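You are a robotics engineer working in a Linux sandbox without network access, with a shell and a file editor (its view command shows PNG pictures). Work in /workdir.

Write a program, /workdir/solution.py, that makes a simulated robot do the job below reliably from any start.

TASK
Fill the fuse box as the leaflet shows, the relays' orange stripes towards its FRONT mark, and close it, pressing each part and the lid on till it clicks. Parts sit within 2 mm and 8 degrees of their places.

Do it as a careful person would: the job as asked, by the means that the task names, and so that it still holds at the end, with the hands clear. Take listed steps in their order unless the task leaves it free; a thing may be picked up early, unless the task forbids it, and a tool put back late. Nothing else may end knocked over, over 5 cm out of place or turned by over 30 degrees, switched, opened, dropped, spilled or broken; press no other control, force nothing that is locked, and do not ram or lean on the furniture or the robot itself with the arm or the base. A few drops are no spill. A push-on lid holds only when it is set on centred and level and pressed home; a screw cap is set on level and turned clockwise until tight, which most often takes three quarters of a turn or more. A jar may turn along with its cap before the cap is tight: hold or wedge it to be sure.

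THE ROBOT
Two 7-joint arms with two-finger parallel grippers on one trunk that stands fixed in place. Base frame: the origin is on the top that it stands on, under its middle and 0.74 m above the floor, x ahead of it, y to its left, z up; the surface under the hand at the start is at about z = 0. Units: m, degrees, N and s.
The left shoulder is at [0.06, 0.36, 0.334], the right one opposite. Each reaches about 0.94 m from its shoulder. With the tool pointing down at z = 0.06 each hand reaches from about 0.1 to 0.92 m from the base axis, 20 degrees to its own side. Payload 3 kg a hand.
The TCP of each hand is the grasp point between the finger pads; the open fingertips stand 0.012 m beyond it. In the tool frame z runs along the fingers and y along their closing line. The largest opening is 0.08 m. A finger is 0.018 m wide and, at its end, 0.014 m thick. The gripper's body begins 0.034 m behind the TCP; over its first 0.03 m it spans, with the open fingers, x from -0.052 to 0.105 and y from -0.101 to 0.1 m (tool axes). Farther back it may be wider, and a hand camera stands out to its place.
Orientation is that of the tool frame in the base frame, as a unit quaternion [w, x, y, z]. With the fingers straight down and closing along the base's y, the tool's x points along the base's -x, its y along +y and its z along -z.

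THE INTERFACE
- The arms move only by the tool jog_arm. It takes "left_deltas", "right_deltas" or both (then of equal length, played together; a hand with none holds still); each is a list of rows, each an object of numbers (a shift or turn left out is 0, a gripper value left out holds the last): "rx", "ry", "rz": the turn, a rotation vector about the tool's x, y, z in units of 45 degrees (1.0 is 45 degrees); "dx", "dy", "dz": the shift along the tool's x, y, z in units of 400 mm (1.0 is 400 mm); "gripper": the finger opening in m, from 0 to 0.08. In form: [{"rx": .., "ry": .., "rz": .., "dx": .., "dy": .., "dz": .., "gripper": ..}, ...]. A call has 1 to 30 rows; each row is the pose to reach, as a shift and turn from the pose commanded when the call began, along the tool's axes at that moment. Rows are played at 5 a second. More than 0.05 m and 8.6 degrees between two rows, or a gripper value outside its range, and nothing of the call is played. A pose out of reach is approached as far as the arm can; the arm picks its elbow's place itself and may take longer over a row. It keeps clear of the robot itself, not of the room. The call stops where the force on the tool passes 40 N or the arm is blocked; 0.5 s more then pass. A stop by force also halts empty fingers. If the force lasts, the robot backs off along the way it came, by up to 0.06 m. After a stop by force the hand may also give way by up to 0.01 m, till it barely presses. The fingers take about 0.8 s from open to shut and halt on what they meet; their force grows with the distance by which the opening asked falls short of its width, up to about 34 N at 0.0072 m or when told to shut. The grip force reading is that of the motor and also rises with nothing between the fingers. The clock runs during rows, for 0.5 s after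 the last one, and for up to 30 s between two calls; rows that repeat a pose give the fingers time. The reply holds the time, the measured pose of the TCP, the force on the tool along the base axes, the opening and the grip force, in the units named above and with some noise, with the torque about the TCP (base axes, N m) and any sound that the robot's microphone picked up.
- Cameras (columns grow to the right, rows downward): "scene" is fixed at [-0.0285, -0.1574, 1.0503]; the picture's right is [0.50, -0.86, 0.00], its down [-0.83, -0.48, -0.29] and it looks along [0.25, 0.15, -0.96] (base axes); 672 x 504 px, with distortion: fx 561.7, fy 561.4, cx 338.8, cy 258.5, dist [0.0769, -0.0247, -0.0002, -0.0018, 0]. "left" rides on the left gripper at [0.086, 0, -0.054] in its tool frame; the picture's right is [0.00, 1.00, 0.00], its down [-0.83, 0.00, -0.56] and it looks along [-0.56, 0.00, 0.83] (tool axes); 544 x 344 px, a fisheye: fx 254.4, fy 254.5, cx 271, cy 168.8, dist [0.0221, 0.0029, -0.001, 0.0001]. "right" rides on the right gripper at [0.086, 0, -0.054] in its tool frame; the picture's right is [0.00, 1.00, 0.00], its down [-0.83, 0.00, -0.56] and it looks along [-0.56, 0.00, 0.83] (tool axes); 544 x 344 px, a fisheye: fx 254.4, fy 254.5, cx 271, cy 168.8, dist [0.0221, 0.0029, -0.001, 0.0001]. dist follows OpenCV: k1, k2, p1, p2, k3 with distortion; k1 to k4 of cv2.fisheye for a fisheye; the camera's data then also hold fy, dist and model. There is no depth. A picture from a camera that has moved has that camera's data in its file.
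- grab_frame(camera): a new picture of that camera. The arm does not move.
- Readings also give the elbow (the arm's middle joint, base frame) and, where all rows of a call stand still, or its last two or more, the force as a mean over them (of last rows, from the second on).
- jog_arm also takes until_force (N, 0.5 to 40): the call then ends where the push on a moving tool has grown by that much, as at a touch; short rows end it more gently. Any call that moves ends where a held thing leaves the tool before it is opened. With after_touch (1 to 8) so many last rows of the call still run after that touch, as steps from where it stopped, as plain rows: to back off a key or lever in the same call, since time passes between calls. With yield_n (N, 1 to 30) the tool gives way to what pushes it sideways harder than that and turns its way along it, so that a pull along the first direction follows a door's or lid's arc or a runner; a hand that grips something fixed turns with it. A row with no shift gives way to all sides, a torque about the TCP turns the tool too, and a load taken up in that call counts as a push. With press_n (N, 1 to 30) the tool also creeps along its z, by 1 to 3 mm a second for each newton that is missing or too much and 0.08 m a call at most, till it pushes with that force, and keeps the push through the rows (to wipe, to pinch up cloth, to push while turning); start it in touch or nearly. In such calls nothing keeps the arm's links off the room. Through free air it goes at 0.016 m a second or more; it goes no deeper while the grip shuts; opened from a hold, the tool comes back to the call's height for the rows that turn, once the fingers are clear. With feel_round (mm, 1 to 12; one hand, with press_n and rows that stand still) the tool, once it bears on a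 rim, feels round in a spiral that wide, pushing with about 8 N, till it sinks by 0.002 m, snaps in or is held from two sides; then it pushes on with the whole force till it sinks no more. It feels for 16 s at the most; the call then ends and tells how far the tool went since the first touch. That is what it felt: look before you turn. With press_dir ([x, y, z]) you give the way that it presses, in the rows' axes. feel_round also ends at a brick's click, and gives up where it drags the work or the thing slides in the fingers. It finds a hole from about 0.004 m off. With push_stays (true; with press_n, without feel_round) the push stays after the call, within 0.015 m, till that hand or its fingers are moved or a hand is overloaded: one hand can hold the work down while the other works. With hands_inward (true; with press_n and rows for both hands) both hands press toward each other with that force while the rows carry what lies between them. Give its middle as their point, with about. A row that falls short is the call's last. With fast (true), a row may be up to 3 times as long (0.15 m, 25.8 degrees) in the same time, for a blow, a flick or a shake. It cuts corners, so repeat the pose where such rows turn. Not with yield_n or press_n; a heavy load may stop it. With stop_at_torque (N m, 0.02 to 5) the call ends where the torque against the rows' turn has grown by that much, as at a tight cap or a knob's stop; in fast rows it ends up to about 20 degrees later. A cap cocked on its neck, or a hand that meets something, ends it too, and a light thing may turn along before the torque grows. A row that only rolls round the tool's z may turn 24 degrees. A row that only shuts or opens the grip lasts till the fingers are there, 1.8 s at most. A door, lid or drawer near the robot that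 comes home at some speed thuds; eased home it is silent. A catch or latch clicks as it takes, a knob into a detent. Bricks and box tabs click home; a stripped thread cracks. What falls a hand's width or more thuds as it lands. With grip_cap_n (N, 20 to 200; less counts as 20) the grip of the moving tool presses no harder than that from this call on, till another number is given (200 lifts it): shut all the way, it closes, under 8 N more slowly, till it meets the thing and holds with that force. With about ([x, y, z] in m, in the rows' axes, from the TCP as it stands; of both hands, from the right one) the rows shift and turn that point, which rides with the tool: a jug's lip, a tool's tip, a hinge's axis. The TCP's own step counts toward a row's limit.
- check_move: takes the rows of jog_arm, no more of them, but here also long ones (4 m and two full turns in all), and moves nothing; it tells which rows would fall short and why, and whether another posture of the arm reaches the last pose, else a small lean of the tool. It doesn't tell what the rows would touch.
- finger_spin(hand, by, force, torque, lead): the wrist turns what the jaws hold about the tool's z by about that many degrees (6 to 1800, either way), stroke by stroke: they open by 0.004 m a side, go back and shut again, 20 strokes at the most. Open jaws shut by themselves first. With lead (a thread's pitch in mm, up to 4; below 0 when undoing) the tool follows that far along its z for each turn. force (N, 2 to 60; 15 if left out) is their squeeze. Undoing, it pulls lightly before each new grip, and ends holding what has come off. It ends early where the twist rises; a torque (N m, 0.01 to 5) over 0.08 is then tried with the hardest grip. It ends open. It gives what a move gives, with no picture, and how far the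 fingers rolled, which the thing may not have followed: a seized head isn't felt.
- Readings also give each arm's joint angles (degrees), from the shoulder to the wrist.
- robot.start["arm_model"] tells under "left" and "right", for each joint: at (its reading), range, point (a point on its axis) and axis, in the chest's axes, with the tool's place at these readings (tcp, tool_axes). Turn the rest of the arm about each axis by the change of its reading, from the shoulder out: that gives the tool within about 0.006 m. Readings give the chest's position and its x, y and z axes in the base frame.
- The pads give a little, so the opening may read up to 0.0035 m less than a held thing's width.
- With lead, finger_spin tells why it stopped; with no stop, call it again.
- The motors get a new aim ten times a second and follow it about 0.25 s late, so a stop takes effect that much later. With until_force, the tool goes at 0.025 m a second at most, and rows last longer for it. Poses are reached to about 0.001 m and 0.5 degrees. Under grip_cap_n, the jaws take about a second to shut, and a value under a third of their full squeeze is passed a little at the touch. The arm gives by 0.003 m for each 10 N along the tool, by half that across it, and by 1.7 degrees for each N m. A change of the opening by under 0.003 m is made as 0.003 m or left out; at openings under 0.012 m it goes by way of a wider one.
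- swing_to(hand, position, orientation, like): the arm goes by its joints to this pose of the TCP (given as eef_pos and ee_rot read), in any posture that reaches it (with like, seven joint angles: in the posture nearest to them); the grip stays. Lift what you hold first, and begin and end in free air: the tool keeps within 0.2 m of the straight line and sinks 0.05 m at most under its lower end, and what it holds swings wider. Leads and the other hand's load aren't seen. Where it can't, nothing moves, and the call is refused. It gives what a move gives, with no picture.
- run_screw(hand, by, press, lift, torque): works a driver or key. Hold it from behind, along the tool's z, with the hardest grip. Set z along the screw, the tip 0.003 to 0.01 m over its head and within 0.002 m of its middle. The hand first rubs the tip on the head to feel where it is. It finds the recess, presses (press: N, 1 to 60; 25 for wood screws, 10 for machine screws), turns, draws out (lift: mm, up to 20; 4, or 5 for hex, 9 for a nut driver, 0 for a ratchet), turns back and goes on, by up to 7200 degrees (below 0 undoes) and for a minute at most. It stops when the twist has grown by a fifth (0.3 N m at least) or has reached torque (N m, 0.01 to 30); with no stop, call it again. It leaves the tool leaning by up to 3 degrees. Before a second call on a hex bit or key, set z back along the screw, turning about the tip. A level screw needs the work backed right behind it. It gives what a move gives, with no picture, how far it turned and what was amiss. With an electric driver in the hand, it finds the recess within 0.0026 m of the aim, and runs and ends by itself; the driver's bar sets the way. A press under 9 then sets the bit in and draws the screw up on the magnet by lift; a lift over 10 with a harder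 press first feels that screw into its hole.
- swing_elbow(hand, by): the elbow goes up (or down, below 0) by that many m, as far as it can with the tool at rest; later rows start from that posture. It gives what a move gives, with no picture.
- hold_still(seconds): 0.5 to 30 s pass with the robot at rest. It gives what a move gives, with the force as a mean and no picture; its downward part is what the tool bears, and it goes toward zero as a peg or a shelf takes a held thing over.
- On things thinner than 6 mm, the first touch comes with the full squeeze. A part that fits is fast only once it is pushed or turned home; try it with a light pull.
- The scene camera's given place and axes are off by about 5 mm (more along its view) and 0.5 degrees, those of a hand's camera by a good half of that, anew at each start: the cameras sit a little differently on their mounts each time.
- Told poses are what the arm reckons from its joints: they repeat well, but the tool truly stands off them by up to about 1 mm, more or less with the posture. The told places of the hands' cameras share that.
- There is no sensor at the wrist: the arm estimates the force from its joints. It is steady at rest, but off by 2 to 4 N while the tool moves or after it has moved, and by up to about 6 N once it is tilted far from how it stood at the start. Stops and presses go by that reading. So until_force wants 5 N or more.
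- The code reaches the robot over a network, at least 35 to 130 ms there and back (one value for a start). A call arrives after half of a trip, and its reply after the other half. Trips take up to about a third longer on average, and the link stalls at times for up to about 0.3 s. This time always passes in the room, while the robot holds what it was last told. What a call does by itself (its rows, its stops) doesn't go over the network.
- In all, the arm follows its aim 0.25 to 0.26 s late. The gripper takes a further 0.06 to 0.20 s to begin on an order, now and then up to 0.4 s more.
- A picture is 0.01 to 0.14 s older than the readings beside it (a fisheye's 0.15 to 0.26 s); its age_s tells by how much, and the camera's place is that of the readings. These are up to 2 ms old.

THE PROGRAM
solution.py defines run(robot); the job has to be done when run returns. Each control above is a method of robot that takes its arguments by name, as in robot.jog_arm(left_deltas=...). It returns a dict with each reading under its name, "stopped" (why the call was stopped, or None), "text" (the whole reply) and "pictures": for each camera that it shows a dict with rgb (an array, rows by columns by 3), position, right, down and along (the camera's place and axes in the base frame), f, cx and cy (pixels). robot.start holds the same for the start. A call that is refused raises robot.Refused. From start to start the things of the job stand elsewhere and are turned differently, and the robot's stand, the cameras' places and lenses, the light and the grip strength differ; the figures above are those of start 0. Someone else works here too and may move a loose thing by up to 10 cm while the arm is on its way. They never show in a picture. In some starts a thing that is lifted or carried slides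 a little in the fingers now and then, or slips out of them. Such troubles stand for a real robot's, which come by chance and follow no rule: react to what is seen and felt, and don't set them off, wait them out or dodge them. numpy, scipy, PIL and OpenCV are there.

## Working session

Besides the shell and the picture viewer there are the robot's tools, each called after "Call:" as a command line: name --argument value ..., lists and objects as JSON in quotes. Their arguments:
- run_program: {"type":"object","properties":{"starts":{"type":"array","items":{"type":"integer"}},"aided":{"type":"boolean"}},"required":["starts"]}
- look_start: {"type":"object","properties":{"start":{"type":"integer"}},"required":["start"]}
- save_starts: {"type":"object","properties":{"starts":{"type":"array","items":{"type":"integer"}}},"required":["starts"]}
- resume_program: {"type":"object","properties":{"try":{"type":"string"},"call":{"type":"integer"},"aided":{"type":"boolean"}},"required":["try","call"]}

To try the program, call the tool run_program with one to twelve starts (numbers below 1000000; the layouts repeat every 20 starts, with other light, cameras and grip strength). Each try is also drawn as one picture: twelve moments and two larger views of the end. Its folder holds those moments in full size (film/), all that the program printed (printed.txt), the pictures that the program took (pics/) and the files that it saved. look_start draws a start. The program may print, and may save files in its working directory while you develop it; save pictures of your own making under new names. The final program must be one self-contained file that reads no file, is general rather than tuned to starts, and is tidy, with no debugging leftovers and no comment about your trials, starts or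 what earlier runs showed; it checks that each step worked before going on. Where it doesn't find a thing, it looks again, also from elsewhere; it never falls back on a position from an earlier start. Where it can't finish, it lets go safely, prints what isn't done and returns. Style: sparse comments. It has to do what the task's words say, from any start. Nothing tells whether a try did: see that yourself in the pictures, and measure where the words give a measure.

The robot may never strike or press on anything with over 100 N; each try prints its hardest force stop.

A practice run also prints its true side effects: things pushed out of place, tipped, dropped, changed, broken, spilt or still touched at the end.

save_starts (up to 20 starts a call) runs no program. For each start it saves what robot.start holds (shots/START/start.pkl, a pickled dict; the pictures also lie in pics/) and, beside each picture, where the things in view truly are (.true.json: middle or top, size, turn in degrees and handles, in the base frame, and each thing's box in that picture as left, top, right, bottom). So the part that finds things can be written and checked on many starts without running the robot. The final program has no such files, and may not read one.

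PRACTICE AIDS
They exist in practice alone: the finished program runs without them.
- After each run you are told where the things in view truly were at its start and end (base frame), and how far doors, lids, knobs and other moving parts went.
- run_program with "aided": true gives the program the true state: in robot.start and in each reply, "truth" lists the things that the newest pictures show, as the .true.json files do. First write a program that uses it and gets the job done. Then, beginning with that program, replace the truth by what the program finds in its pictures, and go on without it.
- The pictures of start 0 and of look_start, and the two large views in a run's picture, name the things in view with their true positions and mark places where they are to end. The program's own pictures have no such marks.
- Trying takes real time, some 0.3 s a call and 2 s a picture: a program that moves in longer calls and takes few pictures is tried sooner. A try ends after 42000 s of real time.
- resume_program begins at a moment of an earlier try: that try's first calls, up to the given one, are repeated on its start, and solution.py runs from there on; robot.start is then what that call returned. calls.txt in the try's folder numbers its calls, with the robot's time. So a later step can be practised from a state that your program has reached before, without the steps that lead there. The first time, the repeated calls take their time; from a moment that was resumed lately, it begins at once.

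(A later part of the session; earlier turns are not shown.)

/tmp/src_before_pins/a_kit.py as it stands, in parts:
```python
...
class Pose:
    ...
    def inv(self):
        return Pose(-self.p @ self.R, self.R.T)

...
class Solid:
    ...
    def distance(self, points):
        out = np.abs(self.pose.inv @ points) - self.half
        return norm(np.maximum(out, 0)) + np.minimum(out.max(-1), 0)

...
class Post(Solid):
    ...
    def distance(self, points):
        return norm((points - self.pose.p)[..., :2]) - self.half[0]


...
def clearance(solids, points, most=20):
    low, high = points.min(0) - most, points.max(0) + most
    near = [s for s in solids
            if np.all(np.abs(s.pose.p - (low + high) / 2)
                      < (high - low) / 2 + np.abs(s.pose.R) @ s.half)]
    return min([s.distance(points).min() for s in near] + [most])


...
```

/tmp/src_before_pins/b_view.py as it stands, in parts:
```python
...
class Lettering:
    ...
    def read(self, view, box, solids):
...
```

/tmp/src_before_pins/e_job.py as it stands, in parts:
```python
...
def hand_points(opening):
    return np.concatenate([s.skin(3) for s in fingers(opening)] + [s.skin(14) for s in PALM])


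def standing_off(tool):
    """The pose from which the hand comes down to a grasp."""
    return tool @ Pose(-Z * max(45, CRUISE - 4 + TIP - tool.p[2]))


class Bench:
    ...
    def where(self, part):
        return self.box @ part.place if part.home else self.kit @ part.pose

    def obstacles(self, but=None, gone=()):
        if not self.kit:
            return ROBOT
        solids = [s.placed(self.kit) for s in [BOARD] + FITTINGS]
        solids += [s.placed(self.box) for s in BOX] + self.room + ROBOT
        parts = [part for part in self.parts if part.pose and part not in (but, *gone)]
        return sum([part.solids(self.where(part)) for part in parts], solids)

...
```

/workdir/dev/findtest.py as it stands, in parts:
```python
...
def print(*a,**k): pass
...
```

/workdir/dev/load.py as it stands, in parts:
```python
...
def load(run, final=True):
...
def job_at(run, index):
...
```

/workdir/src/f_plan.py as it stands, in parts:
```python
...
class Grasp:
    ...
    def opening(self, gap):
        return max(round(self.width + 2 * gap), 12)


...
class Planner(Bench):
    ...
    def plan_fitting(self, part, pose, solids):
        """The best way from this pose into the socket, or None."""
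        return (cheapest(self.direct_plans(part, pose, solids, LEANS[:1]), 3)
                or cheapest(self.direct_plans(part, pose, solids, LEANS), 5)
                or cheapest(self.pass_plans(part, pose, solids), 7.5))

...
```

```bash
cd /workdir && cat src/g_find.py
```

```text
# ---------------------------------------------------------------- taking stock

ZONES = ((10, -215), (150, -205), (42, 200))
LID_REST = Pose((155, 0, 52))


class Stock(Planner):
    """Keeps track of where each part lies."""

    def __init__(self, robot):
        super().__init__(robot)
        self.parts = leaflet_plan()
        self.lid = self.parts[-1]

    def floors(self, part):
        floors = [BOARD] + [Solid.standing(*holder.pose.p[:2], 10, 10, 0, floor) for _, holder, floor in HOLDERS]
        shell = self.lid.solids(self.where(self.lid))[1:] if self.lid.pose and part is not self.lid else []
        return [s.placed(self.kit) for s in floors] + [s.placed(self.box) for s in BOX] + shell

    def sights(self, views, part, more=()):
        things = self.obstacles(but=part) + [s.placed(self.box) for s in PRINT] + list(more)
        return [Sight(view, things) for view in views]

    def views_from(self, choices):
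        """A picture for each list of poses, where an arm can take one of them."""
        shots, views = list(filter(None, map(self.easiest, choices))), []
        busy = max(self.arms, key=lambda arm: arm.pose.gap(arm.home)[0])
        for arm, pose in sorted(shots, key=lambda shot: shot[0] is not busy):
            with suppress(Setback):
                views.append(self.look_from(arm, pose))
        return views

    def views_around(self, spots, height=120):
        """Pictures of each spot from as many of four sides as the arms can reach."""
        shifts = ((0, 0, 0), (50, 0, 0), (50, 60, 0), (50, -60, 0), (100, 0, 0))
        return self.views_from([self.upright(x, y, height, side + yaw) @ Pose(shift)
                                for shift in shifts for yaw in (0, 30, -30)]
                               for x, y in spots for side in (-90, 0, 90, 180))

    def check_box(self):
        """Look from above for where the box and the board are now."""
        for yaw in (0, 90, -90, 180):
            for view in self.views_from([[self.upright(20, 0, 180, yaw)]]):
                for guess in (self.box, find_box(view)):
                    box, count = fit_labels(view, guess, leeway=(8, 8, 1, 0.1, 0.1, 2))
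                    print("box", count, box.p - self.box.p, box.p - self.kit.p)
                    if count > 6:
                        self.box = levelled(box)
                        return self.follow_board(view)

    def follow_board(self, view):
        sights = self.sights([view], None)
        starts = [self.box] + [self.kit] * int(self.kit.gap(self.box)[0] < 4)
        fits = [snap(FITTINGS, start, sights, (2, 2, 0.02, 0.02, 0.02, 1)) for start in starts]
        print("board", [(round(s), (self.kit.inv @ k).p) for s, k in fits])
        self.kit = levelled(max(fits, key=lambda fit: fit[0])[1])

    def survey(self):
        """Find the parts that stand in the holders, then those that lie about."""
        self.lid.pose = LID_REST
        views = self.views_around(ZONES)
        sights, guesses = self.sights(views, None), []
        for kind, holder, floor in HOLDERS:
            pose = Pose((*holder.pose.p[:2], floor + kind.height))
            near = nearest(sights, self.kit @ pose.p)
            guesses += [(part.quality(self.kit @ pose, near), part, pose) for part in self.parts if part.kind is kind]
        for quality, part, pose in sorted(guesses, key=lambda guess: -guess[0]):
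            if quality > -0.3 and not part.pose and all(other.pose is not pose for other in self.parts):
                part.pose = pose
        for part in self.parts:
            if not part.pose:
                self.find(part, views, (40, 0), (210, 380))

    def find(self, part, views, middle, reach):
        """Search the pictures for the part within a reach of a point of the kit's plan; its last pose is favoured."""
        sights, floors, guesses = self.sights(views, part), self.floors(part), []
        for spot in likely_spots(part, sights, floors, self.kit @ (*middle, 0), reach):
            if near := nearest(sights, spot + 8 * Z):
                guesses.append((*resting_pose(part, near, floors, spot), near))
        if part.pose and (near := nearest(sights, self.where(part).p)):
            score, pose = part.settle(self.where(part), near, floors)
            guesses.append((1.1 * score, pose, near))
        found = [(score, part.snap(pose, near, (1, 1, 1, 2, 2, 2)))
                 for score, pose, near in guesses if part.quality(pose, near) > 0.25]
        part.pose = self.at_rest(part, max(found, key=lambda f: f[0])[1]) if found else None
        print("find", part.name, len(views), [round(f[0]) for f in found], part.pose and (part.pose.p, part.pose.R[:, 2], part.pose.R[:, 0]))
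        return bool(found)

    def at_rest(self, part, pose):
        """A measured pose in the kit's frame; what lies nearly flat lies quite flat."""
        flat = laid_flat(part.kind, pose, self.floors(part))
        off, skew = pose.gap(flat)
        return self.kit.inv @ (flat if off < 2.5 and skew < 6 else pose)

    def confirm(self, part, pose, views, least):
        with suppress(Setback):
            part.pose = self.at_rest(part, self.measure(part, pose, self.sights(views, part), least=least))
            return True

    def search(self, part):
        """Look for a part round where it was last, then all over the table."""
        if part.pose:
            pose, last = self.kit @ part.pose, (part.pose @ part.kind.body.pose.p)[:2]
            views = self.views_around([last])
            if (self.confirm(part, pose, views, 0.45) or self.find(part, views, last, (110, 110))
                    or self.confirm(part, pose, views, 0.15)):
                return
        wide = self.views_around([(60, -190), (60, 190), (20, 0)], 230)
        for spot in likely_spots(part, self.sights(wide, part), self.floors(part), self.kit @ (40, 0, 0), (300, 480)):
            spot = (self.kit.inv @ spot)[:2]
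            if self.find(part, self.views_around([spot]), spot, (50, 50)):
                return
        raise Setback(f"the {part.name} is nowhere to be seen")

    def measure(self, part, pose, sights, flat=False, least=0.1):
        """The part's exact pose from close pictures, given one that is nearly right; flat, it keeps its height."""
        if not sights:
            raise Setback(f"no picture shows the {part.name}")
        middle, free = part.kind.body.pose.p, np.where(flat, (1, 1, 0.02, 0.02, 0.02, 1), 1)
        rough = part.fit(pose, sights, ROOM[:1], free * (1.5, 1.5, 0.7, 1, 1, 3), 2)[1]
        near = rough if pose.gap(rough)[1] > 6 else pose + (rough @ middle - pose @ middle)
        fine = part.snap(near, sights, (free.reshape(2, 3) @ pose.R ** 2).ravel() * (1, 1, 1, 2, 2, 2))
        quality = part.quality(fine, sights)
        print("measure", part.name, "flat" * int(flat), "q%.2f" % quality, "rough", (rough.p - pose.p).round(1), turn_of(rough.R @ pose.R.T).round(1), "fine", (fine.p - pose.p).round(1), turn_of(fine.R @ pose.R.T).round(1))
        off, skew = pose.gap(fine)
        if quality < least or off > 6 or skew > (12 if flat else 25):
            raise Setback(f"the {part.name} is not where it was seen")
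        return fine
```

```bash
cd /workdir && cat src/h_job.py
```

```text
# ---------------------------------------------------------------- handling the parts

# Where a part is offered to its socket, along and across the pads.
OFFERS = ((0, 0), (1.6, 0), (-1.6, 0), (0, 1.2), (0, -1.2), (3.2, 0), (-3.2, 0))
# Tries at pressing a part home: the radius and force of a wiggle that frees it, then the push.
PRESSES = ((0, 0, 28), (2, 7, 28), (3.5, 7, 28), (2, 20, 28), (5, 7, 35), (3.5, 14, 37))


def squared(kind, held, width):
    """A part's pose in the tool's frame once the pads have centred and aligned it."""
    across = held.R[:, np.abs(held.R[1]).argmax()]
    R = Rotation.align_vectors([Y * np.sign(across[1])], [across])[0].as_matrix() @ held.R
    middle = -Z * (kind.height if width == kind.height else kind.size[2]) / 2
    return Pose((held @ middle) * (1, 0, 1) - R @ middle, R)


def turned_to(kind, pose, R):
    """The pose with its body's middle in the same place, but in another attitude."""
    return Pose(pose @ kind.body.pose.p - R @ kind.body.pose.p, R)


class Job(Stock):
    def __init__(self, robot):
        super().__init__(robot)
        self.load = None

    def hold(self, arm, part, pose, width):
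        self.load, part.pose = (arm, part, squared(part.kind, arm.pose.inv @ pose, width)), None
        print("held", self.load[2].p, turn_of(self.load[2].R @ DOWN))

    def sight_in(self, arm, part, tool, opening):
        """Come to stand over a grasp, looking at the part from the side and from above."""
        over = standing_off(tool)
        aside = [over @ Pose(shift * X) for shift in (-55, -35, 25)]
        self.travel(arm, next(compress(aside, self.strain(arm, aside, opening) < 3), over), grip=opening)
        sights = self.sights([arm.look()], part)
        if part.quality(self.where(part), sights) < -0.5:
            raise Setback(f"the {part.name} is not where it was seen")
        arm.move(over)
        arm.move(tool @ Pose(-Z * 32), 10)
        return sights + self.sights([arm.look()], part)

    def approach(self, part, plan):
        """Measure the part from over it; gives its pose and the tool's."""
        arm, pose, opening = plan.arm, self.where(part), plan.grasp.opening(plan.gap) * bool(plan.gap)
        self.take_turn(arm)
        sights = self.sight_in(arm, part, pose @ plan.grasp.tool, opening)
        print("first %.2f" % part.quality(pose, sights[:1]))
        fine = self.measure(part, pose, sights, flat=np.abs(pose.R[2]).max() > 1 - 1e-7)
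        pose = turned_to(part.kind, fine, turn(Z, turn_of(fine.R @ pose.R.T)[2]) @ pose.R)
        tool = pose @ plan.grasp.tool
        if stands(pose):
            pose = part.right_way_round(pose, sights)
        part.pose = self.kit.inv @ pose
        return pose, tool

    def close_on(self, arm, part, tool, width):
        for shift in (0, 1.6, -1.6):
            arm.move(tool @ Pose((shift, 0, -16)), 8)
            goal = tool @ Pose(shift * X)
            if not arm.touch(goal, 6) or arm.pose.gap(goal)[0] < 2:
                return self.squeeze(arm, part, width)
        arm.move(tool @ Pose(-Z * 30))
        raise Setback(f"the fingers met something beside the {part.name}")

    def squeeze(self, arm, part, width):
        arm.grip(0)
        if not -3.6 < arm.opening - width < 1.2:
            arm.grip(width + 8)
            raise Setback(f"the fingers did not close on the {part.name}")

    def pick(self, part, plan):
        """Take the part up; tells whether it had to be worked loose."""
        pose, tool = self.approach(part, plan)
        self.close_on(plan.arm, part, tool, plan.grasp.width)
        self.hold(plan.arm, part, pose, plan.grasp.width)
        tool = plan.arm.aim
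        stuck = plan.arm.touch(tool + 12 * Z, 8)
        if stuck:
            self.work_loose(tool, plan.grasp.width)
        return stuck

    def work_loose(self, tool, width):
        """Twist the held part to and fro under a pull too light to raise the board, taking it anew in between."""
        arm, part, held = self.load
        twists = [Pose(tool.p, turn(Z, angle) @ tool.R) for angle in (0,) * 4 + (7, 14, 7, 0, -7, -14, -7, 0) * 3]
        for _ in range(8):
            arm.press(twists, -8)
            print("twist %.1f" % arm.over(tool), arm.force)
            if arm.over(tool) > 12:
                arm.aim = Pose(arm.pose.p, tool.R)
                return
            arm.play([Pose(arm.pose.p, tool.R)] * 3, [None] + [width + 8] * 2)
            self.load, part.pose = None, self.kit.inv @ tool @ held
            arm.move(tool, 3)
            self.squeeze(arm, part, width)
            self.hold(arm, part, tool @ held, width)
        self.let_go(tool @ held)
        raise Setback(f"the {part.name} is stuck")

    def carry(self, pose):
        """Bring the held part to a pose."""
        arm, part, held = self.load
        self.travel(arm, pose @ held.inv, part.solids(held))
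        if arm.opening < 2:
            raise Slipped(f"the {part.name} slipped out of the fingers")

    def let_go(self, pose, rises=(4, 11, 18, 18)):
        arm, part, _ = self.load
        eased, opening = Pose(arm.pose.p, arm.aim.R), max(arm.opening + 7, 13)
        arm.play([eased + rise * Z for rise in (0, 0, 0, *rises)], [None] * 2 + [opening] * (1 + len(rises)))
        self.load, part.pose = None, self.kit.inv @ pose

    def lower(self, pose):
        arm, _, held = self.load
        self.carry(pose + 12 * Z)
        arm.touch(pose @ held.inv + -9 * Z)

    def set_down(self, pose):
        self.lower(pose)
        self.let_go(pose)

    def parking(self, attitude, tools):
        """A free place on the board for the held part where its hand easily takes these poses on it."""
        arm, part, _ = self.load
        if part is self.lid:
            rests = [self.kit @ LID_REST @ Pose(R=turn(Z, yaw)) for yaw in (0, 180)]
            return min(rests, key=lambda rest: (rest @ tools[0]).gap(arm.pose)[1])
        poses, costs = zip(*self.free_poses(part, attitude, self.obstacles()))
        poses = [self.kit @ pose for pose in poses]
        costs += sum(self.strain(arm, [pose @ tool + 10 * Z for pose in poses], 40) for tool in tools)
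        if np.isinf(costs).all():
            raise Setback(f"no place to put the {part.name} down")
        return poses[np.argmin(costs + np.array([(pose @ tools[0]).gap(arm.pose)[1] / 600 for pose in poses]))]

    def regrip(self):
        """Stand the held part on the board and take it anew, upright and at a known depth."""
        arm, part, held = self.load
        grasp = self.fitting_grasp(part, arm, held.inv)[1]
        pose = self.parking(Pose(), [held.inv, grasp.tool])
        self.lower(pose)
        print("regrip touch %.1f" % arm.over(pose @ held.inv))
        pose += (arm.pose @ held.p - pose.p) * (1, 1, 0)
        self.let_go(pose, rises=[0])
        arm.move(pose @ grasp.tool, 3)
        self.squeeze(arm, part, grasp.width)
        self.hold(arm, part, pose, grasp.width)
        with suppress(Setback):
            pose = self.measure(part, pose, self.sights([arm.look()], part), flat=True)
            self.hold(arm, part, pose, grasp.width)
        arm.move(arm.aim + 18 * Z, 6)

    def drag(self, part, plan):
        arm, shift = plan.arm, self.kit.R @ (plan.goal.p - part.pose.p)
        _, tool = self.approach(part, plan)
        arm.move(tool + 16 * Z, 8)
        arm.touch(tool + -3 * Z)
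        if arm.over(tool) < 2.5 and arm.rest_on(tool) < 2.5:
            arm.touch(arm.aim + shift, 7)
        part.pose += self.kit.R.T @ (arm.pose.p - tool.p) * (1, 1, 0)
        arm.move(arm.aim + 20 * Z)
        self.check_box()
        self.search(part)

    def hand_over(self, plan):
        giver, part, held = self.load
        taker, opening = self.other(giver), plan.taking.opening(4)
        tool = plan.meeting @ plan.grasp.tool
        self.travel(giver, tool @ Pose(-100 * Z), part.solids(held))
        self.travel(taker, plan.meeting @ plan.taking.tool @ Pose(-RUN_UP * Z), grip=opening)
        giver.move(tool)
        pose, views = giver.pose @ held, []
        for offset in ((-55, 0, -50), (0, 0, -32)):
            taker.move(pose @ plan.taking.tool @ Pose(offset))
            views.append(taker.look())
        hand = [solid.placed(giver.pose, "grey") for solid in fingers(giver.opening) + PALM]
        sights = self.sights(views, part, hand)
        with suppress(Setback):
            fine = self.measure(part, pose, sights, least=0)
            pose = fine if pose.gap(fine)[1] > 4 else turned_to(part.kind, fine, pose.R)
        self.close_on(taker, part, pose @ plan.taking.tool, plan.taking.width)
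        self.hold(taker, part, part.right_way_round(pose, sights), plan.taking.width)
        giver.grip(plan.grasp.opening(3))
        giver.move(giver.aim @ Pose(-15 * Z), 8)
        giver.move(giver.aim @ Pose(-110 * Z))
        self.take_turn(taker)

    def line_up(self):
        """Bring the held part over its socket and find the box anew from there; gives the part's goal."""
        arm, part, held = self.load
        strain, place = self.socket_option(part, arm, Grasp(held.inv + 2 * Z, arm.opening + 1))
        if strain > 4:
            raise Setback(f"the {part.name} does not go in the way it is held")
        for rise in (8, 55):
            self.carry(self.box @ place + (part.depth + rise) * Z)
            view = arm.look()
            hiding = self.obstacles() + part.solids(view.tool @ held)[:1 if part.kind is LID else None]
            box, count = self.lettering.fit(view, self.box, hiding)
            print("insert", part.name, arm.side, "labels", count, box.p - self.box.p, box.p - self.kit.p, turn_of(box.R @ self.kit.R.T))
            if count >= 4:
                self.box = levelled(box)
                self.follow_slide(view)
                return self.box @ place
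        raise Setback("the box is not where it was")

    def follow_slide(self, view):
        """Allow for how far the held part is seen to have slid down between the pads."""
        arm, part, held = self.load
        pose, sights, drops = view.tool @ held, self.sights([view], part), np.arange(-2, 6, 0.25)[:, None] * Z
        rough = drops[part.rate(pose.p - drops, np.tile(pose.R, (len(drops), 1, 1)), sights).argmax()]
        slide = (pose.p - part.snap(pose + -rough, sights, (0.02, 0.02, 1, 0.02, 0.02, 0.02)).p)[2]
        print("slide %.1f" % slide)
        self.load = arm, part, held + -max(slide - 0.5, 0) * view.tool.R[2]

    def offer(self, goal):
        """Lower the held part with a light push, also a little aside; gives the tool's goal where it goes in."""
        arm, part, held = self.load
        home, heights = goal @ held.inv, []
        across = home.R[:, 1] * (1, 1, 0)
        for along_pads, across_pads in OFFERS:
            spot = home + along_pads * np.cross(Z, across) + across_pads * across
            arm.move(spot + (part.depth + 3 + 3 * bool(heights)) * Z)
            heights.append(arm.rest_on(spot))
            print("offer", (along_pads, across_pads), "%.1f" % heights[-1])
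            if heights[-1] < max(part.kind.entry + 0.4, heights[0] - 1.8):
                return spot
        arm.move(home + (part.depth + 8) * Z)

    def insert(self):
        """Set the held part into its socket, let go of it, and press it home."""
        arm, part, _ = self.load
        home = self.offer(goal := self.line_up())
        if not home and part.kind is not LID:
            self.regrip()
            home = self.offer(goal := self.line_up())
        if not home:
            raise Setback(f"the {part.name} does not find its socket")
        stuck = max(arm.over(home) - 1, 2)
        arm.press([home] * 6, 20)
        print("pressed %.1f" % arm.over(home), self.link.clicked)
        if arm.over(home) > stuck:
            arm.wiggle(home, 14, 1.6)
            arm.press([home] * 4, 21)
        self.let_go(goal + max(arm.over(home), 0) * Z)
        self.press_home(arm, part, goal, arm.aim.R)

    def press_home(self, arm, part, goal, R):
        """Press on the part with the closed fingertips till it clicks."""
        top, log = fingertips_on(goal.p, R), []
        arm.grip(0)
        arm.move(top + arm.over(top) * Z)
        if arm.rest_on(top) < part.kind.entry + 0.3 or self.link.clicked:
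            log.append("f%.1f" % arm.over(top))
            for radius, light, force in PRESSES:
                if radius:
                    arm.wiggle(top, light, radius)
                arm.push(top, force)
                log.append("t%.1f%s" % (arm.over(top), "*" * self.link.clicked))
                if self.link.clicked and arm.over(top) < 0.8:
                    break
        part.pose = self.kit.inv @ goal + arm.over(top) * Z
        part.home, self.link.clicked = self.link.clicked or abs(arm.over(top)) < 0.4, False
        print("RESULT", part.name, arm.side, *log, "e%.1f" % arm.over(top), "HOME" if part.home else "FAILED")
        arm.move(top + (arm.over(top) + 14) * Z)
        if not part.home:
            raise Setback(f"the {part.name} did not click home")

    def press_again(self, part):
        """Where the part already stands in its socket, press it home; tells whether it did stand there."""
        for goal in [self.box @ place for place in part.places]:
            off = self.where(part).p - goal.p
            if norm(off[:2]) < 2 and off[2] < part.kind.entry - 0.5 and goal.gap(self.where(part))[1] < 7:
                tops = [fingertips_on(goal.p + 18 * Z, goal.R @ grasp.tool.R)
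                        for lean in LEANS for grasp in top_grasps(part.kind, part.kind.bite, lean)]
                strain = np.array([self.strain(arm, tops, 0) for arm in self.arms]) + np.linspace(0, 1, len(tops))
                arm, top = self.arms[strain.min(1).argmin()], tops[strain.min(0).argmin()]
                self.take_turn(arm)
                self.travel(arm, top, grip=0)
                self.press_home(arm, part, goal, top.R)
        return part.home

    def plan(self, part, now, later):
        plan = self.plan_aside(part, now, later) or self.plan_drag(part, now)
        if not plan:
            raise Setback(f"no way to take the {part.name}")
        return plan

    def advance(self, part, plan):
        print("PLAN", part.name, plan.action, plan.arm.side, "%.1f" % plan.cost)
        part.tried.append((plan.arm, plan.grasp))
        if plan.action == "drag":
            return self.drag(part, plan)
        loosened = self.pick(part, plan)
        if plan.action == "aside":
            return self.set_down(self.kit @ plan.goal)
        if plan.action == "pass":
            self.hand_over(plan)
        if plan.action == "pass" or loosened:
            self.regrip()
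        self.insert()

    def come_clear(self):
        """Draw back after a setback and put down what is held."""
        for arm in self.arms:
            arm.aim = arm.pose
            if arm.pose.gap(arm.home)[0] > 10:
                with suppress(Setback):
                    arm.move(arm.aim @ Pose(-30 * Z), 8)
        if self.load:
            arm, _, held = self.load
            self.take_turn(arm)
            self.set_down(self.parking(Pose(R=DOWN) @ held, [held.inv]))

    def persist(self, part, step):
        """Repeat a step for a part until it reports success, recovering from setbacks."""
        trouble = None if part.pose else "unseen"
        for _ in range(10):
            try:
                if trouble:
                    self.come_clear()
                    self.check_box()
                    self.search(part)
                    trouble = None
                if step(part):
                    return
            except Setback as setback:
                trouble = setback
                if self.load and (isinstance(setback, Slipped) or self.load[0].opening < 2):
                    (arm, _, held), self.load = self.load, None
                    part.pose = self.kit.inv @ laid_flat(part.kind, arm.pose @ held, self.floors(part))
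                print("SETBACK", setback, show="test" not in str(setback))
        raise Setback(f"the {part.name} could not be fitted ({trouble})")

    def make_room(self, part):
        """Move a lying part that could not be taken once the box fills up."""
        filled, now = [FILLED_BOX.placed(self.box)], self.obstacles(but=part)
        later = self.obstacles(but=part, gone=self.parts[:self.parts.index(part)]) + filled
        if stands(part.pose) or self.plan_fitting(part, part.pose, later) or self.plan_aside(part, later, later):
            return True
        self.advance(part, self.plan(part, now, now + filled))

    def fit(self, part):
        if not part.home and not self.press_again(part):
            solids = self.obstacles(but=part)
            self.advance(part, self.plan_fitting(part, part.pose, solids) or self.plan(part, solids, solids))
        return part.home

    def withdraw(self):
        """Leave what is still held on the nearest support below, and take both hands clear."""
        if self.load:
            arm, _, held = self.load
            arm.aim = arm.pose
            arm.touch(arm.aim + -arm.aim.p[2] * Z)
            self.let_go(arm.pose @ held)
        for arm in sorted(self.arms, key=lambda arm: arm.pose.p[2]):
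            self.travel(arm, arm.home)


def run(robot):
    job = Job(robot)
    try:
        job.register()
        job.survey()
        for part in job.parts:
            job.persist(part, job.make_room)
        for part in job.parts:
            job.persist(part, job.fit)
    except Setback as setback:
        print(f"Stopped: {setback}. Not fitted:", ", ".join(part.name for part in job.parts if not part.home), show=True)
        with suppress(Setback):
            job.come_clear()
    with suppress(Setback):
        job.withdraw()
```

```bash
cd /workdir && ls runs | tail -12 && cat dev/hook.py && cat dev/load.py && cat dev/resume.py && cat dev/edit.py && cat dev/exp_drop.py
```

```text
039_start346
039_start353
040_start339
041_start339
042_start359
042_start368
042_start380
042_start382
043_start367
043_start374
043_start385
043_start402


import pickle, time, traceback, builtins
_LOGF = []
def print(*a, show=False, **k):
    if not _LOGF: _LOGF.append(open('log.txt', 'w'))
    builtins.print(*a, file=_LOGF[0], flush=True)
    if show: builtins.print(*a)
np.set_printoptions(precision=2, suppress=True, linewidth=200)
LOG = dict(views=[], notes=[])
_call, _look = Link.call, Arm.look
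TRUTH = {}
NCALL = [0]
def call(self, name, **kw):
    try:
        r = _call(self, name, **kw)
    except Setback as e:
        NCALL[0] += 1; print('  REFUSED', e); raise
    NCALL[0] += 1
    if name == 'grab_frame': TRUTH['last'] = r.get('truth')
    elif name == 'check_move':
        if 'short' in r['text']: print('  check', r['text'][:130])
    else:
        hs = [h for h in ('left', 'right') if h + '_deltas' in kw or kw.get('hand') == h]
        for h in hs:
            P = told_pose(r, h)
            heard = [l for l in r['text'].split('\n') if l.startswith('heard')]
            print('  %d %.0fs %s %s%s p%s r%s F%s w%.1f J%s %s %s' % (NCALL[0], r['time_s'], h[0], name[:3], len(kw.get(h + '_deltas', ())), P.p.round(1), turn_of(P.R @ DOWN.T).round(1),
                  np.round(r[h + '_wrist_force']).astype(int), r[h + '_gripper_width'] * 1e3, np.round(r[h + '_joint angles']).astype(int), (r['stopped'] or '')[:110], heard or ''))
    return r
def look(self):
    v = _look(self)
    v.index = len(LOG['views'])
    LOG['views'].append(dict(side=self.side, tool=(v.tool.p, v.tool.R), bias=self.bias.copy(), mount=(self.mount.p, self.mount.R), gains=self.gains, opening=v.opening, truth=TRUTH['last'], call=NCALL[0]))
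    print('  %d view %d' % (NCALL[0], v.index))
    return v
Link.call, Arm.look = call, look
_register = Bench.register
def register(self):
    LOG['job'] = None
    _register(self)
    LOG['kit'] = (self.kit.p, self.kit.R)
    LOG['arms'] = {a.side: (a.bias, a.mount.p, a.mount.R) for a in self.arms}
    LOG['first'] = len(LOG['views'])
    print('kit', self.kit.p, turn_of(self.kit.R), [(a.gains, a.bias, a.mount.p, turn_of((CAMERA.inv @ a.mount).R)) for a in self.arms])
Bench.register = register
def _pk(P): return P and (P.p, P.R)
def checkpoint(job, tag):
    LOG.setdefault('states', []).append(dict(tag=tag, call=NCALL[0], kit=_pk(job.kit), box=_pk(job.box), gains=[a.gains for a in job.arms], clicked=job.link.clicked, room=_pk(job.room[0].pose @ ROOM[0].pose.inv), start=START[0],
        parts=[(_pk(p.pose), p.home) for p in job.parts], arms=[(a.bias.copy(), _pk(a.mount), _pk(a.aim)) for a in job.arms],
        load=job.load and (job.arms.index(job.load[0]), job.parts.index(job.load[1]), _pk(job.load[2]))))
    LOG['looks'] = job.lettering.looks
    print('CHECK', len(LOG['states']) - 1, tag, 'call', NCALL[0])
    pickle.dump(LOG, open('log.pkl', 'wb'))
START = [None]
_init = Job.__init__
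JOB = []
def init(self, robot):
    JOB.append(self)
    S = globals().get('STATE')
    if not S:
        START[0] = {k: v for k, v in robot.start.items() if k not in ('pictures', 'truth')}
        return _init(self, robot)
    class R: start = S['start']
    START[0] = S['start']; NCALL[0] = S['call']
    _init(self, R); self.link.robot = robot
    self.link.reading = robot.start if 'left_eef_pos' in robot.start else robot.hold_still(seconds=0.5)
    self.kit = Pose(*S['kit']); self.room = [s.placed(Pose(*S['room'])) for s in ROOM]
    self.box = Pose(*S['box']); self.lettering.looks = S['looks'].astype(np.float32); self.link.clicked = S['clicked']
    for p, (P, h) in zip(self.parts, S['parts']): p.pose, p.home = P and Pose(*P), h
    for a, (b, m, aim) in zip(self.arms, S['arms']): a.bias, a.mount, a.aim = b, Pose(*m), Pose(*aim)
    for a, g in zip(self.arms, S.get('gains', (1, 1))): a.gains = g
    if S['load']: self.load = (self.arms[S['load'][0]], self.parts[S['load'][1]], Pose(*S['load'][2]))
    LOG['kit'] = S['kit']; LOG['first'] = 0
    for a in self.arms: a.home += (S['room'][0][0] + 315 - a.home.p[0]) * X
    self.register = lambda: None
    if S['tag'] != 'survey': self.survey = lambda: None
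Job.__init__ = init
def _wrap(name):
    f = getattr(Job, name)
    def g(self, *a, **k):
        checkpoint(self, ' '.join([name] + [x.name for x in a if isinstance(x, Part)]))
        return f(self, *a, **k)
    setattr(Job, name, g)
for _n in ('survey', 'advance', 'hand_over', 'regrip', 'insert', 'search'): _wrap(_n)
_run = run
def run(robot):
    t = time.time(); c = time.process_time()
    try:
        _run(robot)
        j = JOB[0]
        if 'truth' in robot.start and j.lid.home:
            for yaw in (90, 60):
                if j.views_from([[j.upright(0, 180, 130, yaw)]]):
                    print('LID', [(e['centre'], e['tilt'], e.get('foot_top_z')) for e in TRUTH['last'] if 'lid' in e['name']], j.box.p, show=True)
                    break
    except Exception:
        print(''.join(l for l in traceback.format_exc().splitlines(True) if '~~' not in l and '^^' not in l)[-420:], show=True)
    finally:
        pickle.dump(LOG, open('log.pkl', 'wb')); print('real %.0f cpu %.0f views %d' % (time.time() - t, time.process_time() - c, len(LOG['views'])), show=True)
import pickle, json, glob, os, re, sys, time
import numpy as np, cv2
np.set_printoptions(precision=2, suppress=True, linewidth=200)
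for _f in sorted(glob.glob('/workdir/src/*.py')): exec(compile(open(_f).read(), _f, 'exec'))
def load(run, final=True):
    d = '/workdir/runs/' + run
    L = pickle.load(open(d + '/log.pkl', 'rb'))
    fs = [f for f in sorted(glob.glob(d + '/pics/*.png'), key=lambda f: int(os.path.basename(f).split('_')[0])) if not os.path.basename(f).startswith('000') and 'scene' not in f]
    vs = []
    for f, e in zip(fs, L['views']):
        j = json.load(open(f[:-4] + '.json')); j['rgb'] = cv2.imread(f)[..., ::-1].copy()
        tool, mount = Pose(*e['tool']), Pose(*e['mount'])
        if final and 'arms' in L:
            b, mp, mR = L['arms'][e['side']]
            tool, mount = tool + (b - e['bias']), Pose(mp, mR)
        v = View(j, tool, mount, e['opening'], e.get('gains', 1)); v.side = e['side']; v.truth = e['truth']; v.file = f; v.index = len(vs); v.entry = e
        vs.append(v)
    if 'gains' not in L['views'][0] and L.get('first'):
        for side in ('left', 'right'):
            g = white_balance([v for v in vs[1:L['first']] if v.side == side], Pose(*L['kit']))
            for v in vs:
                if v.side == side: v.rgb = np.float32(v.rgb * g)
    return L, vs
def tile(ims, cols):
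    h = max(i.shape[0] for i in ims); w = max(i.shape[1] for i in ims)
    ims = [np.pad(i, ((0, h - i.shape[0] + 2), (0, w - i.shape[1] + 2), (0, 0))) for i in ims]
    ims += [ims[0] * 0] * (-len(ims) % cols)
    return np.vstack([np.hstack(ims[i:i + cols]) for i in range(0, len(ims), cols)])
def save(im, name='/workdir/v.png'): cv2.imwrite(name, np.clip(im, 0, 255).astype(np.uint8)[..., ::-1])
def crop(v, P, half=24, sc=5, solids=(), dots=()):
    """Perspective crop about a 3D point, half = mm."""
    d = P - v.pose.p; dist = norm(d); a = d / dist
    r = np.cross(v.pose.R[:, 1], a); r /= norm(r); dn = np.cross(a, r)
    n = int(2 * half * sc); g = (np.arange(n) - (n - 1) / 2) / sc
    pts = P + g[None, :, None] * r + g[:, None, None] * dn
    px = v.project(pts).astype(np.float32)
    im = cv2.remap(np.ascontiguousarray(v.rgb), px[..., 0], px[..., 1], cv2.INTER_CUBIC)
    def to(Q):
        q = Q - v.pose.p; q = q * (dist / (q @ a))[..., None]
        return np.stack([q @ r, q @ dn], -1) * sc + (n - 1) / 2
    for s in solids:
        e = s.pose.inv @ v.pose.p
        for ax in range(3):
            b, c = (ax + 1) % 3, (ax + 2) % 3
            for sb in (-1, 1):
                for sc_ in (-1, 1):
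                    if e[b] * sb > s.half[b] or e[c] * sc_ > s.half[c]:
                        u = np.zeros((2, 3)); u[:, b] = sb; u[:, c] = sc_; u[:, ax] = (-1, 1)
                        q = (to(s.pose @ (u * s.half)) * 16).round().astype(int)
                        cv2.line(im, tuple(q[0].tolist()), tuple(q[1].tolist()), (255, 0, 255), 1, cv2.LINE_AA, 4)
    for Q in dots: cv2.circle(im, tuple(to(Q).round().astype(int).tolist()), 3, (0, 255, 255), -1)
    return im
def closest(vs, P, n):
    return sorted([v for v in vs if v.sees(P[None]).all()], key=lambda v: norm(v.pose.p - P))[:n]
def job_at(run, index):
    L = pickle.load(open('/workdir/runs/%s/log.pkl' % run, 'rb')); S = L['states'][index]
    class R: start = S['start']; Refused = Exception
    j = Job(R); j.kit = Pose(*S['kit']); j.box = Pose(*S.get('box', S['kit'])); j.room = [s.placed(Pose(*S['room'])) for s in ROOM]
    for p, (P, h) in zip(j.parts, S['parts']): p.pose, p.home = P and Pose(*P), h
    for a, (b, m, aim) in zip(j.arms, S['arms']): a.bias, a.mount, a.aim = b, Pose(*m), Pose(*aim)
    for a in j.arms: a.home += (S['room'][0][0] + 315 - a.home.p[0]) * X
    if 'looks' in L: j.lettering.looks = L['looks']
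    if S['load']: j.load = (j.arms[S['load'][0]], j.parts[S['load'][1]], Pose(*S['load'][2]))
    return j
def inserts(run):
    L = open('/workdir/runs/%s/log.txt' % run).read().split('\n')
    return [int([l for l in L[:i] if ' view ' in l][-1].split()[-1]) for i, l in enumerate(L) if l.startswith('insert')]
# resume.py RUN INDEX : writes dev/state.py
import pickle, sys, base64
L = pickle.load(open('/workdir/runs/%s/log.pkl' % sys.argv[1], 'rb'))
S = L['states'][int(sys.argv[2])]
import numpy as np
S['looks'] = (L['looks'] / (np.abs(L['looks']).max((1, 2), keepdims=True) + 1e-12)).astype(np.float16)
open('/workdir/dev/state.py', 'w').write('\n\nimport pickle, base64\nSTATE = pickle.loads(base64.b64decode(%r))\n' % base64.b64encode(pickle.dumps(S)))
print(S['tag'], 'call', S['call'])
def edit(p,*pairs):
    p='/workdir/'+p; s=open(p).read()
    for a,b in pairs:
        if isinstance(a,tuple):
            i=s.index(a[0]); k=s.index(a[1],i) if a[1] else len(s); s=s[:i]+b+s[k:]
        else:
            assert s.count(a)==1,(p,a,s.count(a)); s=s.replace(a,b)
    open(p,'w').write(s)


_pick, _persist = Job.pick, Job.persist
DROPPED = set()
def pick(self, part, plan):
    out = _pick(self, part, plan)
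    rng = np.random.default_rng([int(abs(self.kit.p[0]) * 1000), self.parts.index(part)])
    if part not in DROPPED and (rng.random() < 0.55 or part is self.lid):
        DROPPED.add(part)
        arm = plan.arm
        way = (self.box @ part.place).p - arm.aim.p
        way[2] = 0
        far = rng.choice([0, 0, 30, 70, 110])
        arm.move(arm.aim + 50 * Z)
        if far:
            self.travel(arm, arm.aim + way / norm(way) * far, part.solids(self.load[2]))
        print("TESTDROP", part.name, far, (self.kit.inv @ arm.pose).p.round())
        arm.grip(arm.opening + 12)
        raise Slipped("test drop of the " + part.name)
    return out
def persist(self, part, step):
    try:
        _persist(self, part, step)
    except Setback as e:
        print("GAVE UP", e, show=True)
        with suppress(Setback):
            self.come_clear()
Job.pick, Job.persist = pick, persist
```

```bash
cd /workdir && grep -n "CHECK\|SETBACK\|PLAN\|find \|RESULT" runs/043_start402/log.txt | sed -n 1,140p | cut -c1-200
```

```text
34:CHECK 0 survey call 45
68:find pink cartridge fuse 12 [3804] (array([ 105.56, -160.01,   18.  ]), array([-0.05, -1.  , -0.  ]), array([ 0., -0., -1.]))
69:find red blade fuse 12 [2717] (array([  70.76, -179.36,   14.5 ]), array([ 0.68, -0.73, -0.  ]), array([ 0.73,  0.68, -0.  ]))
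70:CHECK 1 advance red blade fuse call 91
71:PLAN red blade fuse drag left 0.5
99:CHECK 2 search red blade fuse call 118
114:CHECK 3 advance black cube relay call 136
115:PLAN black cube relay fit right 0.9
133:CHECK 4 insert call 151
135:SETBACK a part slipped out of the fingers
141:CHECK 5 search black cube relay call 156
153:find black cube relay 4 [2345] (array([ 31.  , 177.83,  29.96]), array([ 0.4 , -0.91,  0.07]), array([-0.07,  0.05,  1.  ]))
154:CHECK 6 advance black cube relay call 170
155:PLAN black cube relay aside right 2.8
173:CHECK 7 advance black cube relay call 186
174:PLAN black cube relay pass left 1.7
193:CHECK 8 hand_over call 203
213:CHECK 9 regrip call 222
226:SETBACK a part slipped out of the fingers
232:CHECK 10 search black cube relay call 235
246:find black cube relay 4 [5976] (array([189.97, 221.36,  26.  ]), array([ 0., -1.,  0.]), array([-1., -0.,  0.]))
247:CHECK 11 advance black cube relay call 252
248:PLAN black cube relay aside right 3.4
269:CHECK 12 advance black cube relay call 272
270:PLAN black cube relay pass left 1.7
290:CHECK 13 hand_over call 290
310:CHECK 14 regrip call 309
313:SETBACK a part slipped out of the fingers
320:CHECK 15 search black cube relay call 317
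334:find black cube relay 4 [5427] (array([149.57, 170.79,  26.  ]), array([-0.45,  0.89,  0.  ]), array([-0., -0.,  1.]))
335:CHECK 16 advance black cube relay call 334
336:PLAN black cube relay pass left 1.9
356:SETBACK test drop of the black cube relay
366:CHECK 17 search black cube relay call 360
380:find black cube relay 4 [3723] (array([ 87.78, 129.88,  12.  ]), array([-0.,  0., -1.]), array([-0.93,  0.37,  0.  ]))
381:CHECK 18 advance black cube relay call 376
382:PLAN black cube relay pass left 1.9
399:CHECK 19 hand_over call 391
419:CHECK 20 regrip call 410
432:CHECK 21 insert call 419
449:RESULT black cube relay right f1.4 t-0.1* e-0.1 HOME
452:CHECK 22 advance grey cube relay call 434
453:PLAN grey cube relay fit right 0.9
468:CHECK 23 insert call 445
486:RESULT grey cube relay right f2.4 t-0.2* e-0.2 HOME
489:CHECK 24 advance black cube relay call 461
490:PLAN black cube relay aside right 3.1
512:CHECK 25 advance black cube relay call 480
513:PLAN black cube relay fit left 1.2
520:SETBACK the right hand was stopped on its way
527:CHECK 26 search black cube relay call 492
542:CHECK 27 advance black cube relay call 510
543:PLAN black cube relay fit right 1.4
566:SETBACK test drop of the black cube relay
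573:CHECK 28 search black cube relay call 535
587:find black cube relay 4 [5987] (array([145.03, 153.76,  26.  ]), array([0.47, 0.88, 0.  ]), array([ 0., -0.,  1.]))
588:CHECK 29 advance black cube relay call 552
589:PLAN black cube relay aside left 3.3
590:SETBACK no room for the left hand
598:CHECK 30 search black cube relay call 559
615:CHECK 31 advance black cube relay call 579
616:PLAN black cube relay aside left 3.4
617:SETBACK no room for the left hand
626:CHECK 32 search black cube relay call 587
642:CHECK 33 advance black cube relay call 606
643:PLAN black cube relay aside right 3.4
646:SETBACK no room for the right hand
651:CHECK 34 search black cube relay call 612
666:CHECK 35 advance black cube relay call 630
667:PLAN black cube relay aside right 3.2
670:SETBACK no room for the right hand
675:CHECK 36 search black cube relay call 636
690:CHECK 37 advance black cube relay call 654
691:PLAN black cube relay aside left 3.8
692:SETBACK no room for the left hand
700:CHECK 38 search black cube relay call 661
715:CHECK 39 advance black cube relay call 679
716:PLAN black cube relay aside left 3.7
735:CHECK 40 advance black cube relay call 696
736:PLAN black cube relay pass left 1.9
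750:CHECK 41 hand_over call 707
769:CHECK 42 regrip call 725
783:CHECK 43 insert call 735
800:RESULT black cube relay right f2.3 t0.1* e0.1 HOME
803:CHECK 44 advance blue micro relay call 750
804:PLAN blue micro relay fit right 1.7
818:CHECK 45 insert call 760
835:RESULT blue micro relay right f3.7 t-0.2* e-0.2 HOME
838:CHECK 46 advance white micro relay call 775
839:PLAN white micro relay fit right 2.4
854:CHECK 47 insert call 786
873:RESULT white micro relay right f2.5 t-0.3* e-0.3 HOME
875:CHECK 48 advance blue micro relay call 802
876:PLAN blue micro relay fit right 1.0
896:SETBACK test drop of the blue micro relay
902:CHECK 49 search blue micro relay call 822
916:find blue micro relay 4 [5982] (array([135.01,  71.12,  48.  ]), array([0.15, 0.99, 0.  ]), array([ 0., -0., -1.]))
917:CHECK 50 advance blue micro relay call 839
918:PLAN blue micro relay pass right 1.7
935:CHECK 51 hand_over call 854
954:CHECK 52 regrip call 872
967:CHECK 53 insert call 881
987:RESULT blue micro relay left f3.7 t0.0* e0.0 HOME
989:CHECK 54 advance green cartridge fuse call 897
990:PLAN green cartridge fuse fit right 1.0
1008:CHECK 55 insert call 913
1025:RESULT green cartridge fuse right f0.5 t-0.2* e-0.2 HOME
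1027:CHECK 56 advance pink cartridge fuse call 927
1028:PLAN pink cartridge fuse pass left 2.2
1053:SETBACK test drop of the pink cartridge fuse
1062:CHECK 57 search pink cartridge fuse call 958
1075:find pink cartridge fuse 4 [2632] (array([ 115.47, -190.91,   19.  ]), array([ 0.61, -0.79,  0.  ]), array([0.79, 0.61, 0.  ]))
1076:CHECK 58 advance pink cartridge fuse call 974
1077:PLAN pink cartridge fuse pass left 2.1
1091:CHECK 59 hand_over call 985
1109:CHECK 60 regrip call 1003
1111:SETBACK a part slipped out of the fingers
1117:CHECK 61 search pink cartridge fuse call 1009
1130:find pink cartridge fuse 4 [2721] (array([147.36, 187.28,  19.  ]), array([-0.86, -0.51,  0.  ]), array([-0.51,  0.86,  0.  ]))
1131:CHECK 62 advance pink cartridge fuse call 1025
1132:PLAN pink cartridge fuse pass left 2.4
1146:CHECK 63 hand_over call 1036
1164:CHECK 64 regrip call 1054
1177:CHECK 65 insert call 1063
1194:RESULT pink cartridge fuse right f-0.3 t-0.4* e-0.4 HOME
1196:CHECK 66 advance yellow cartridge fuse call 1077
1197:PLAN yellow cartridge fuse fit right 1.4
1212:CHECK 67 insert call 1089
1229:RESULT yellow cartridge fuse right f-0.4 t-0.9* e-0.9 HOME
1231:CHECK 68 advance blue cartridge fuse call 1103
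1232:PLAN blue cartridge fuse fit left 1.1
1251:CHECK 69 insert call 1120
1268:RESULT blue cartridge fuse left f-0.1 t-0.2* e-0.2 HOME
1270:CHECK 70 advance red cartridge fuse call 1134
1271:PLAN red cartridge fuse fit left 1.1
1291:SETBACK test drop of the red cartridge fuse
1300:CHECK 71 search red cartridge fuse call 1159
1313:CHECK 72 advance red cartridge fuse call 1175
1314:PLAN red cartridge fuse fit left 1.4
1329:CHECK 73 insert call 1187
```

```bash
cd /workdir && cat > dev/x.py <<'EOF'
exec(open('/workdir/dev/load.py').read())
j = job_at('043_start402', 29)
part = j.parts[2]
solids = j.obstacles(but=part)
plan = j.plan_fitting(part, part.pose, solids) or j.plan(part, solids, solids)
print(plan.action, plan.arm.side, plan.cost, plan.gap, plan.grasp.width)
tool = j.where(part) @ plan.grasp.tool
print('tool', (j.kit.inv @ tool).p, (j.kit.inv @ tool).R)
over = standing_off(tool)
print('over', (j.kit.inv@over).p)
op = plan.grasp.opening(plan.gap)
for s in j.obstacles():
    d = s.distance(over @ hand_points(op)).min()
    if d < 8: print(d, (j.kit.inv @ s.pose).p, s.half, s.colour)
for back in range(0, 70, 8):
    print(back, clearance(solids, tool @ Pose(-back*Z) @ hand_points(op)))
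EOF
python dev/x.py; sed -n 205,232p runs/043_start402/log.txt | cut -c1-220;  sed -n 305,320p runs/043_start402/log.txt | cut -c1-220; sed -n 513,527p runs/043_start402/log.txt | cut -c1-220
```

```text
aside left 3.3455217963670076 2.5 28.0
tool [134.72 134.58  40.29] [[ 0.46  0.88  0.12]
 [ 0.85 -0.47  0.23]
 [ 0.26 -0.   -0.97]]
over [129.21 124.33  83.76]
0 0.876823130811573
8 1.4236149773250588
16 3.9647477329487604
24 7.690463368267735
32 14.574853482931552
40 20
48 20
56 20
64 20
  216 481s r jog11 p[474.4  -4.  345.1] r[ 22.8 -16.4  85.4] F[ 0 -2  2] w35.0 J[ 32  -6   3 128  30  50 -70]  
  217 482s r jog2 p[474.7  -4.1 345.3] r[ 22.8 -16.5  85. ] F[ 2 -1  2] w26.7 J[ 32  -6   3 128  30  50 -69]  
stripe [0.28 0.33 0.58 0.29]
held [-1.38  0.    7.37] [ -0.19  -0.   180.  ]
  218 484s l jog2 p[474.1  14.6 328.7] r[-54.  -46.3 -78.1] F[1 1 3] w34.3 J[  47   -6  -20  137   83   55 -120]  
  219 485s l jog3 p[474.8  28.6 335.3] r[-53.9 -46.3 -78.1] F[0 1 3] w34.3 J[  46   -7  -21  138   81   56 -119]  
  220 487s l jog8 p[481.9 128.  381.4] r[-54.  -46.3 -78.1] F[1 2 3] w34.3 J[  38  -17  -27  140   67   65 -113]  
  222 492s l jog20 p[520.3 359.5 429.2] r[0.1 0.  0. ] F[0 1 0] w34.3 J[ 10 -18  -9 124  -3  74   2]  
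CHECK 9 regrip call 222
  224 497s r jog15 p[378.7 273.9 118.7] r[-0.1  0.1 89.8] F[ 1 -2  0] w26.7 J[ 59  43   6  87  -5  50 -24]  
  225 499s r jog7 p[379.1 273.9  66.5] r[-0.1  0.3 89.8] F[ 1 -1  0] w26.7 J[ 59  48   6  86  -6  46 -23]  
  226 503s r jog15 p[379.  274.1  48.2] r[-0.1  0.3 89.8] F[1 0 1] w26.7 J[ 59  50   5  86  -6  45 -23] stopped in row 15 (right hand): the force on the tool changed by as much as was asked; the commanded pose now  
regrip touch -6.7
  227 505s r jog4 p[378.9 274.1  48.1] r[-0.1  0.3 89.8] F[1 0 0] w33.8 J[ 59  50   5  86  -6  45 -23]  
  228 506s r jog3 p[378.2 274.8  51.7] r[-0.1  0.3 90.3] F[ 1  0 -1] w33.8 J[ 59  50   6  86  -6  45 -24]  
  229 507s r jog2 p[378.7 275.1  51.5] r[-0.1 -0.4 90.4] F[ 0 -1  0] w26.7 J[ 59  50   5  86  -6  44 -24]  
held [-0.34  0.    4.  ] [  -0.25    0.   -180.  ]
  230 view 41
measure black cube relay flat q0.39 rough [-0.2 -3.9  0. ] [-0.  -0.   0.5] fine [ 0.8 -4.9  0. ] [-0.  -0.   0.5]
held [4.56 0.   3.99] [  -0.25    0.   -180.  ]
  REFUSED a part slipped out of the fingers
SETBACK a part slipped out of the fingers
  232 511s r jog5 p[378.7 275.   89.4] r[-0.1 -0.1 90.4] F[ 0 -1 -2] w0.0 J[ 58  46   6  87  -6  48 -24]  
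  234 515s r jog17 p[225.4  39.9 179.5] r[0.  0.1 0.3] F[ 1  0 -2] w79.5 J[ 70  -4  -2 150   0  35  67]  
  235 view 42
box 19 [-0.13  0.1  -0.14] [ 0.55 -0.5  -0.14]
board [(261, array([-0.09,  0.01, -0.02])), (261, array([-0.09,  0.01, -0.02]))]
CHECK 10 search black cube relay call 235
  304 676s l jog2 p[374.1  15.5 300.6] r[-43.    7.6 -64.6] F[0 1 1] w34.0 J[ 29  -7   4 135  45  69 -57]  
  305 678s l jog3 p[380.8  23.5 312.2] r[-43.    7.6 -64.6] F[0 0 0] w34.0 J[ 29  -8   4 134  44  71 -57]  
  306 680s l jog8 p[431.4  75.8 394.4] r[-43.    7.6 -64.6] F[-2  0  1] w34.0 J[ 24  -9  -2 122  38  85 -55]  
  308 682s l jog8 p[476.8 172.1 396.1] r[-26.3   7.3 -43. ] F[0 0 1] w34.0 J[ 18 -12  -3 123  24  81 -36]  
  309 685s l jog12 p[518.9 359.5 429.8] r[ 0.   0.  -0.2] F[0 0 0] w34.0 J[  7 -18  -6 124  -2  74   2]  
CHECK 14 regrip call 309
  311 693s r jog30 p[398.7 128.3 172.6] r[ 30.8  10.4 103.7] F[-1 -1 -1] w26.7 J[ 41  26   8 108  26  61 -73]  
  REFUSED a part slipped out of the fingers
SETBACK a part slipped out of the fingers
  313 699s r jog5 p[392.8 242.1 159.7] r[  -7.9    1.7 -148.9] F[ 0 -1 -2] w0.0 J[  46   38   17   90   -6   56 -147]  
  315 705s r jog30 p[239.9  58.9 178. ] r[-0.3 -0.1 19.6] F[1 0 0] w79.5 J[ 70   0  -3 145   0  36  48]  
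  316 707s r jog5 p[224.4  40.8 179.3] r[-0.1  0.1  0. ] F[ 0  0 -1] w79.5 J[ 69  -4  -1 150   0  35  68]  
  317 view 53
box 19 [0.24 0.24 0.02] [ 0.88 -0.28  0.02]
board [(263, array([ 0.1 ,  0.15, -0.01])), (262, array([ 0.09,  0.16, -0.01]))]
CHECK 15 search black cube relay call 317
PLAN black cube relay fit left 1.2
  481 1061s r jog6 p[379.1 250.7  99.1] r[  0.1 -30.3   0.2] F[ 0  0 -2] w35.0 J[106  50 -43 104   6  27  72]  
  482 1063s r swi0 p[379.2 250.9  99.4] r[  0.1 -30.4   0.2] F[ 0 -1 -1] w35.0 J[ 82  40 -18 102 -33  32  96]  
  484 1066s r jog12 p[429.1  32.1 217.4] r[ -9.3 -17.9  -6. ] F[ 1  2 -1] w35.0 J[ 70   7 -19 130 -26  44  76]  
  485 1069s r jog12 p[ 479.1 -186.3  334.4] r[-7.1 -4.8 -4.9] F[ 1  1 -2] w35.0 J[ 59 -20 -31 136 -21  62  44]  
  486 1070s r swi0 p[ 479.1 -186.1  334.4] r[-7.1 -4.8 -4.9] F[ 1  1 -2] w35.0 J[ 59 -19 -31 136 -21  62  44]  
  487 1072s r jog10 p[ 516.2 -347.3  422.3] r[-0.3 -0.2 -0.3] F[ 0  0 -2] w35.0 J[ 53 -27 -43 125 -19  76  18] stopped in row 9 (right hand): the arm was blocked (forearm on something outside); the commanded pose is now 
SETBACK the right hand was stopped on its way
  488 1074s r jog5 p[ 515.9 -348.   452.2] r[-0.3 -0.3 -0.3] F[ 0  1 -2] w35.0 J[ 53 -27 -42 121 -18  80  18]  
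  489 1076s r swi0 p[ 515.9 -347.9  451.8] r[-0.3 -0.3 -0.3] F[ 1  0 -2] w35.0 J[ 21 -20 -16 121  -6  78   7]  
  491 1081s r jog22 p[225.4  39.8 178.3] r[ 0.1 -0.2  0.5] F[ 1  0 -1] w80.0 J[ 45  -5  23 150   3  34  65]  
  492 view 76
box 19 [-0.15  0.67 -0.33] [ 0.64 -0.34 -0.33]
board [(252, array([-0.11, -0.14, -0.02])), (252, array([-0.11, -0.14, -0.02]))]
CHECK 26 search black cube relay call 492
```

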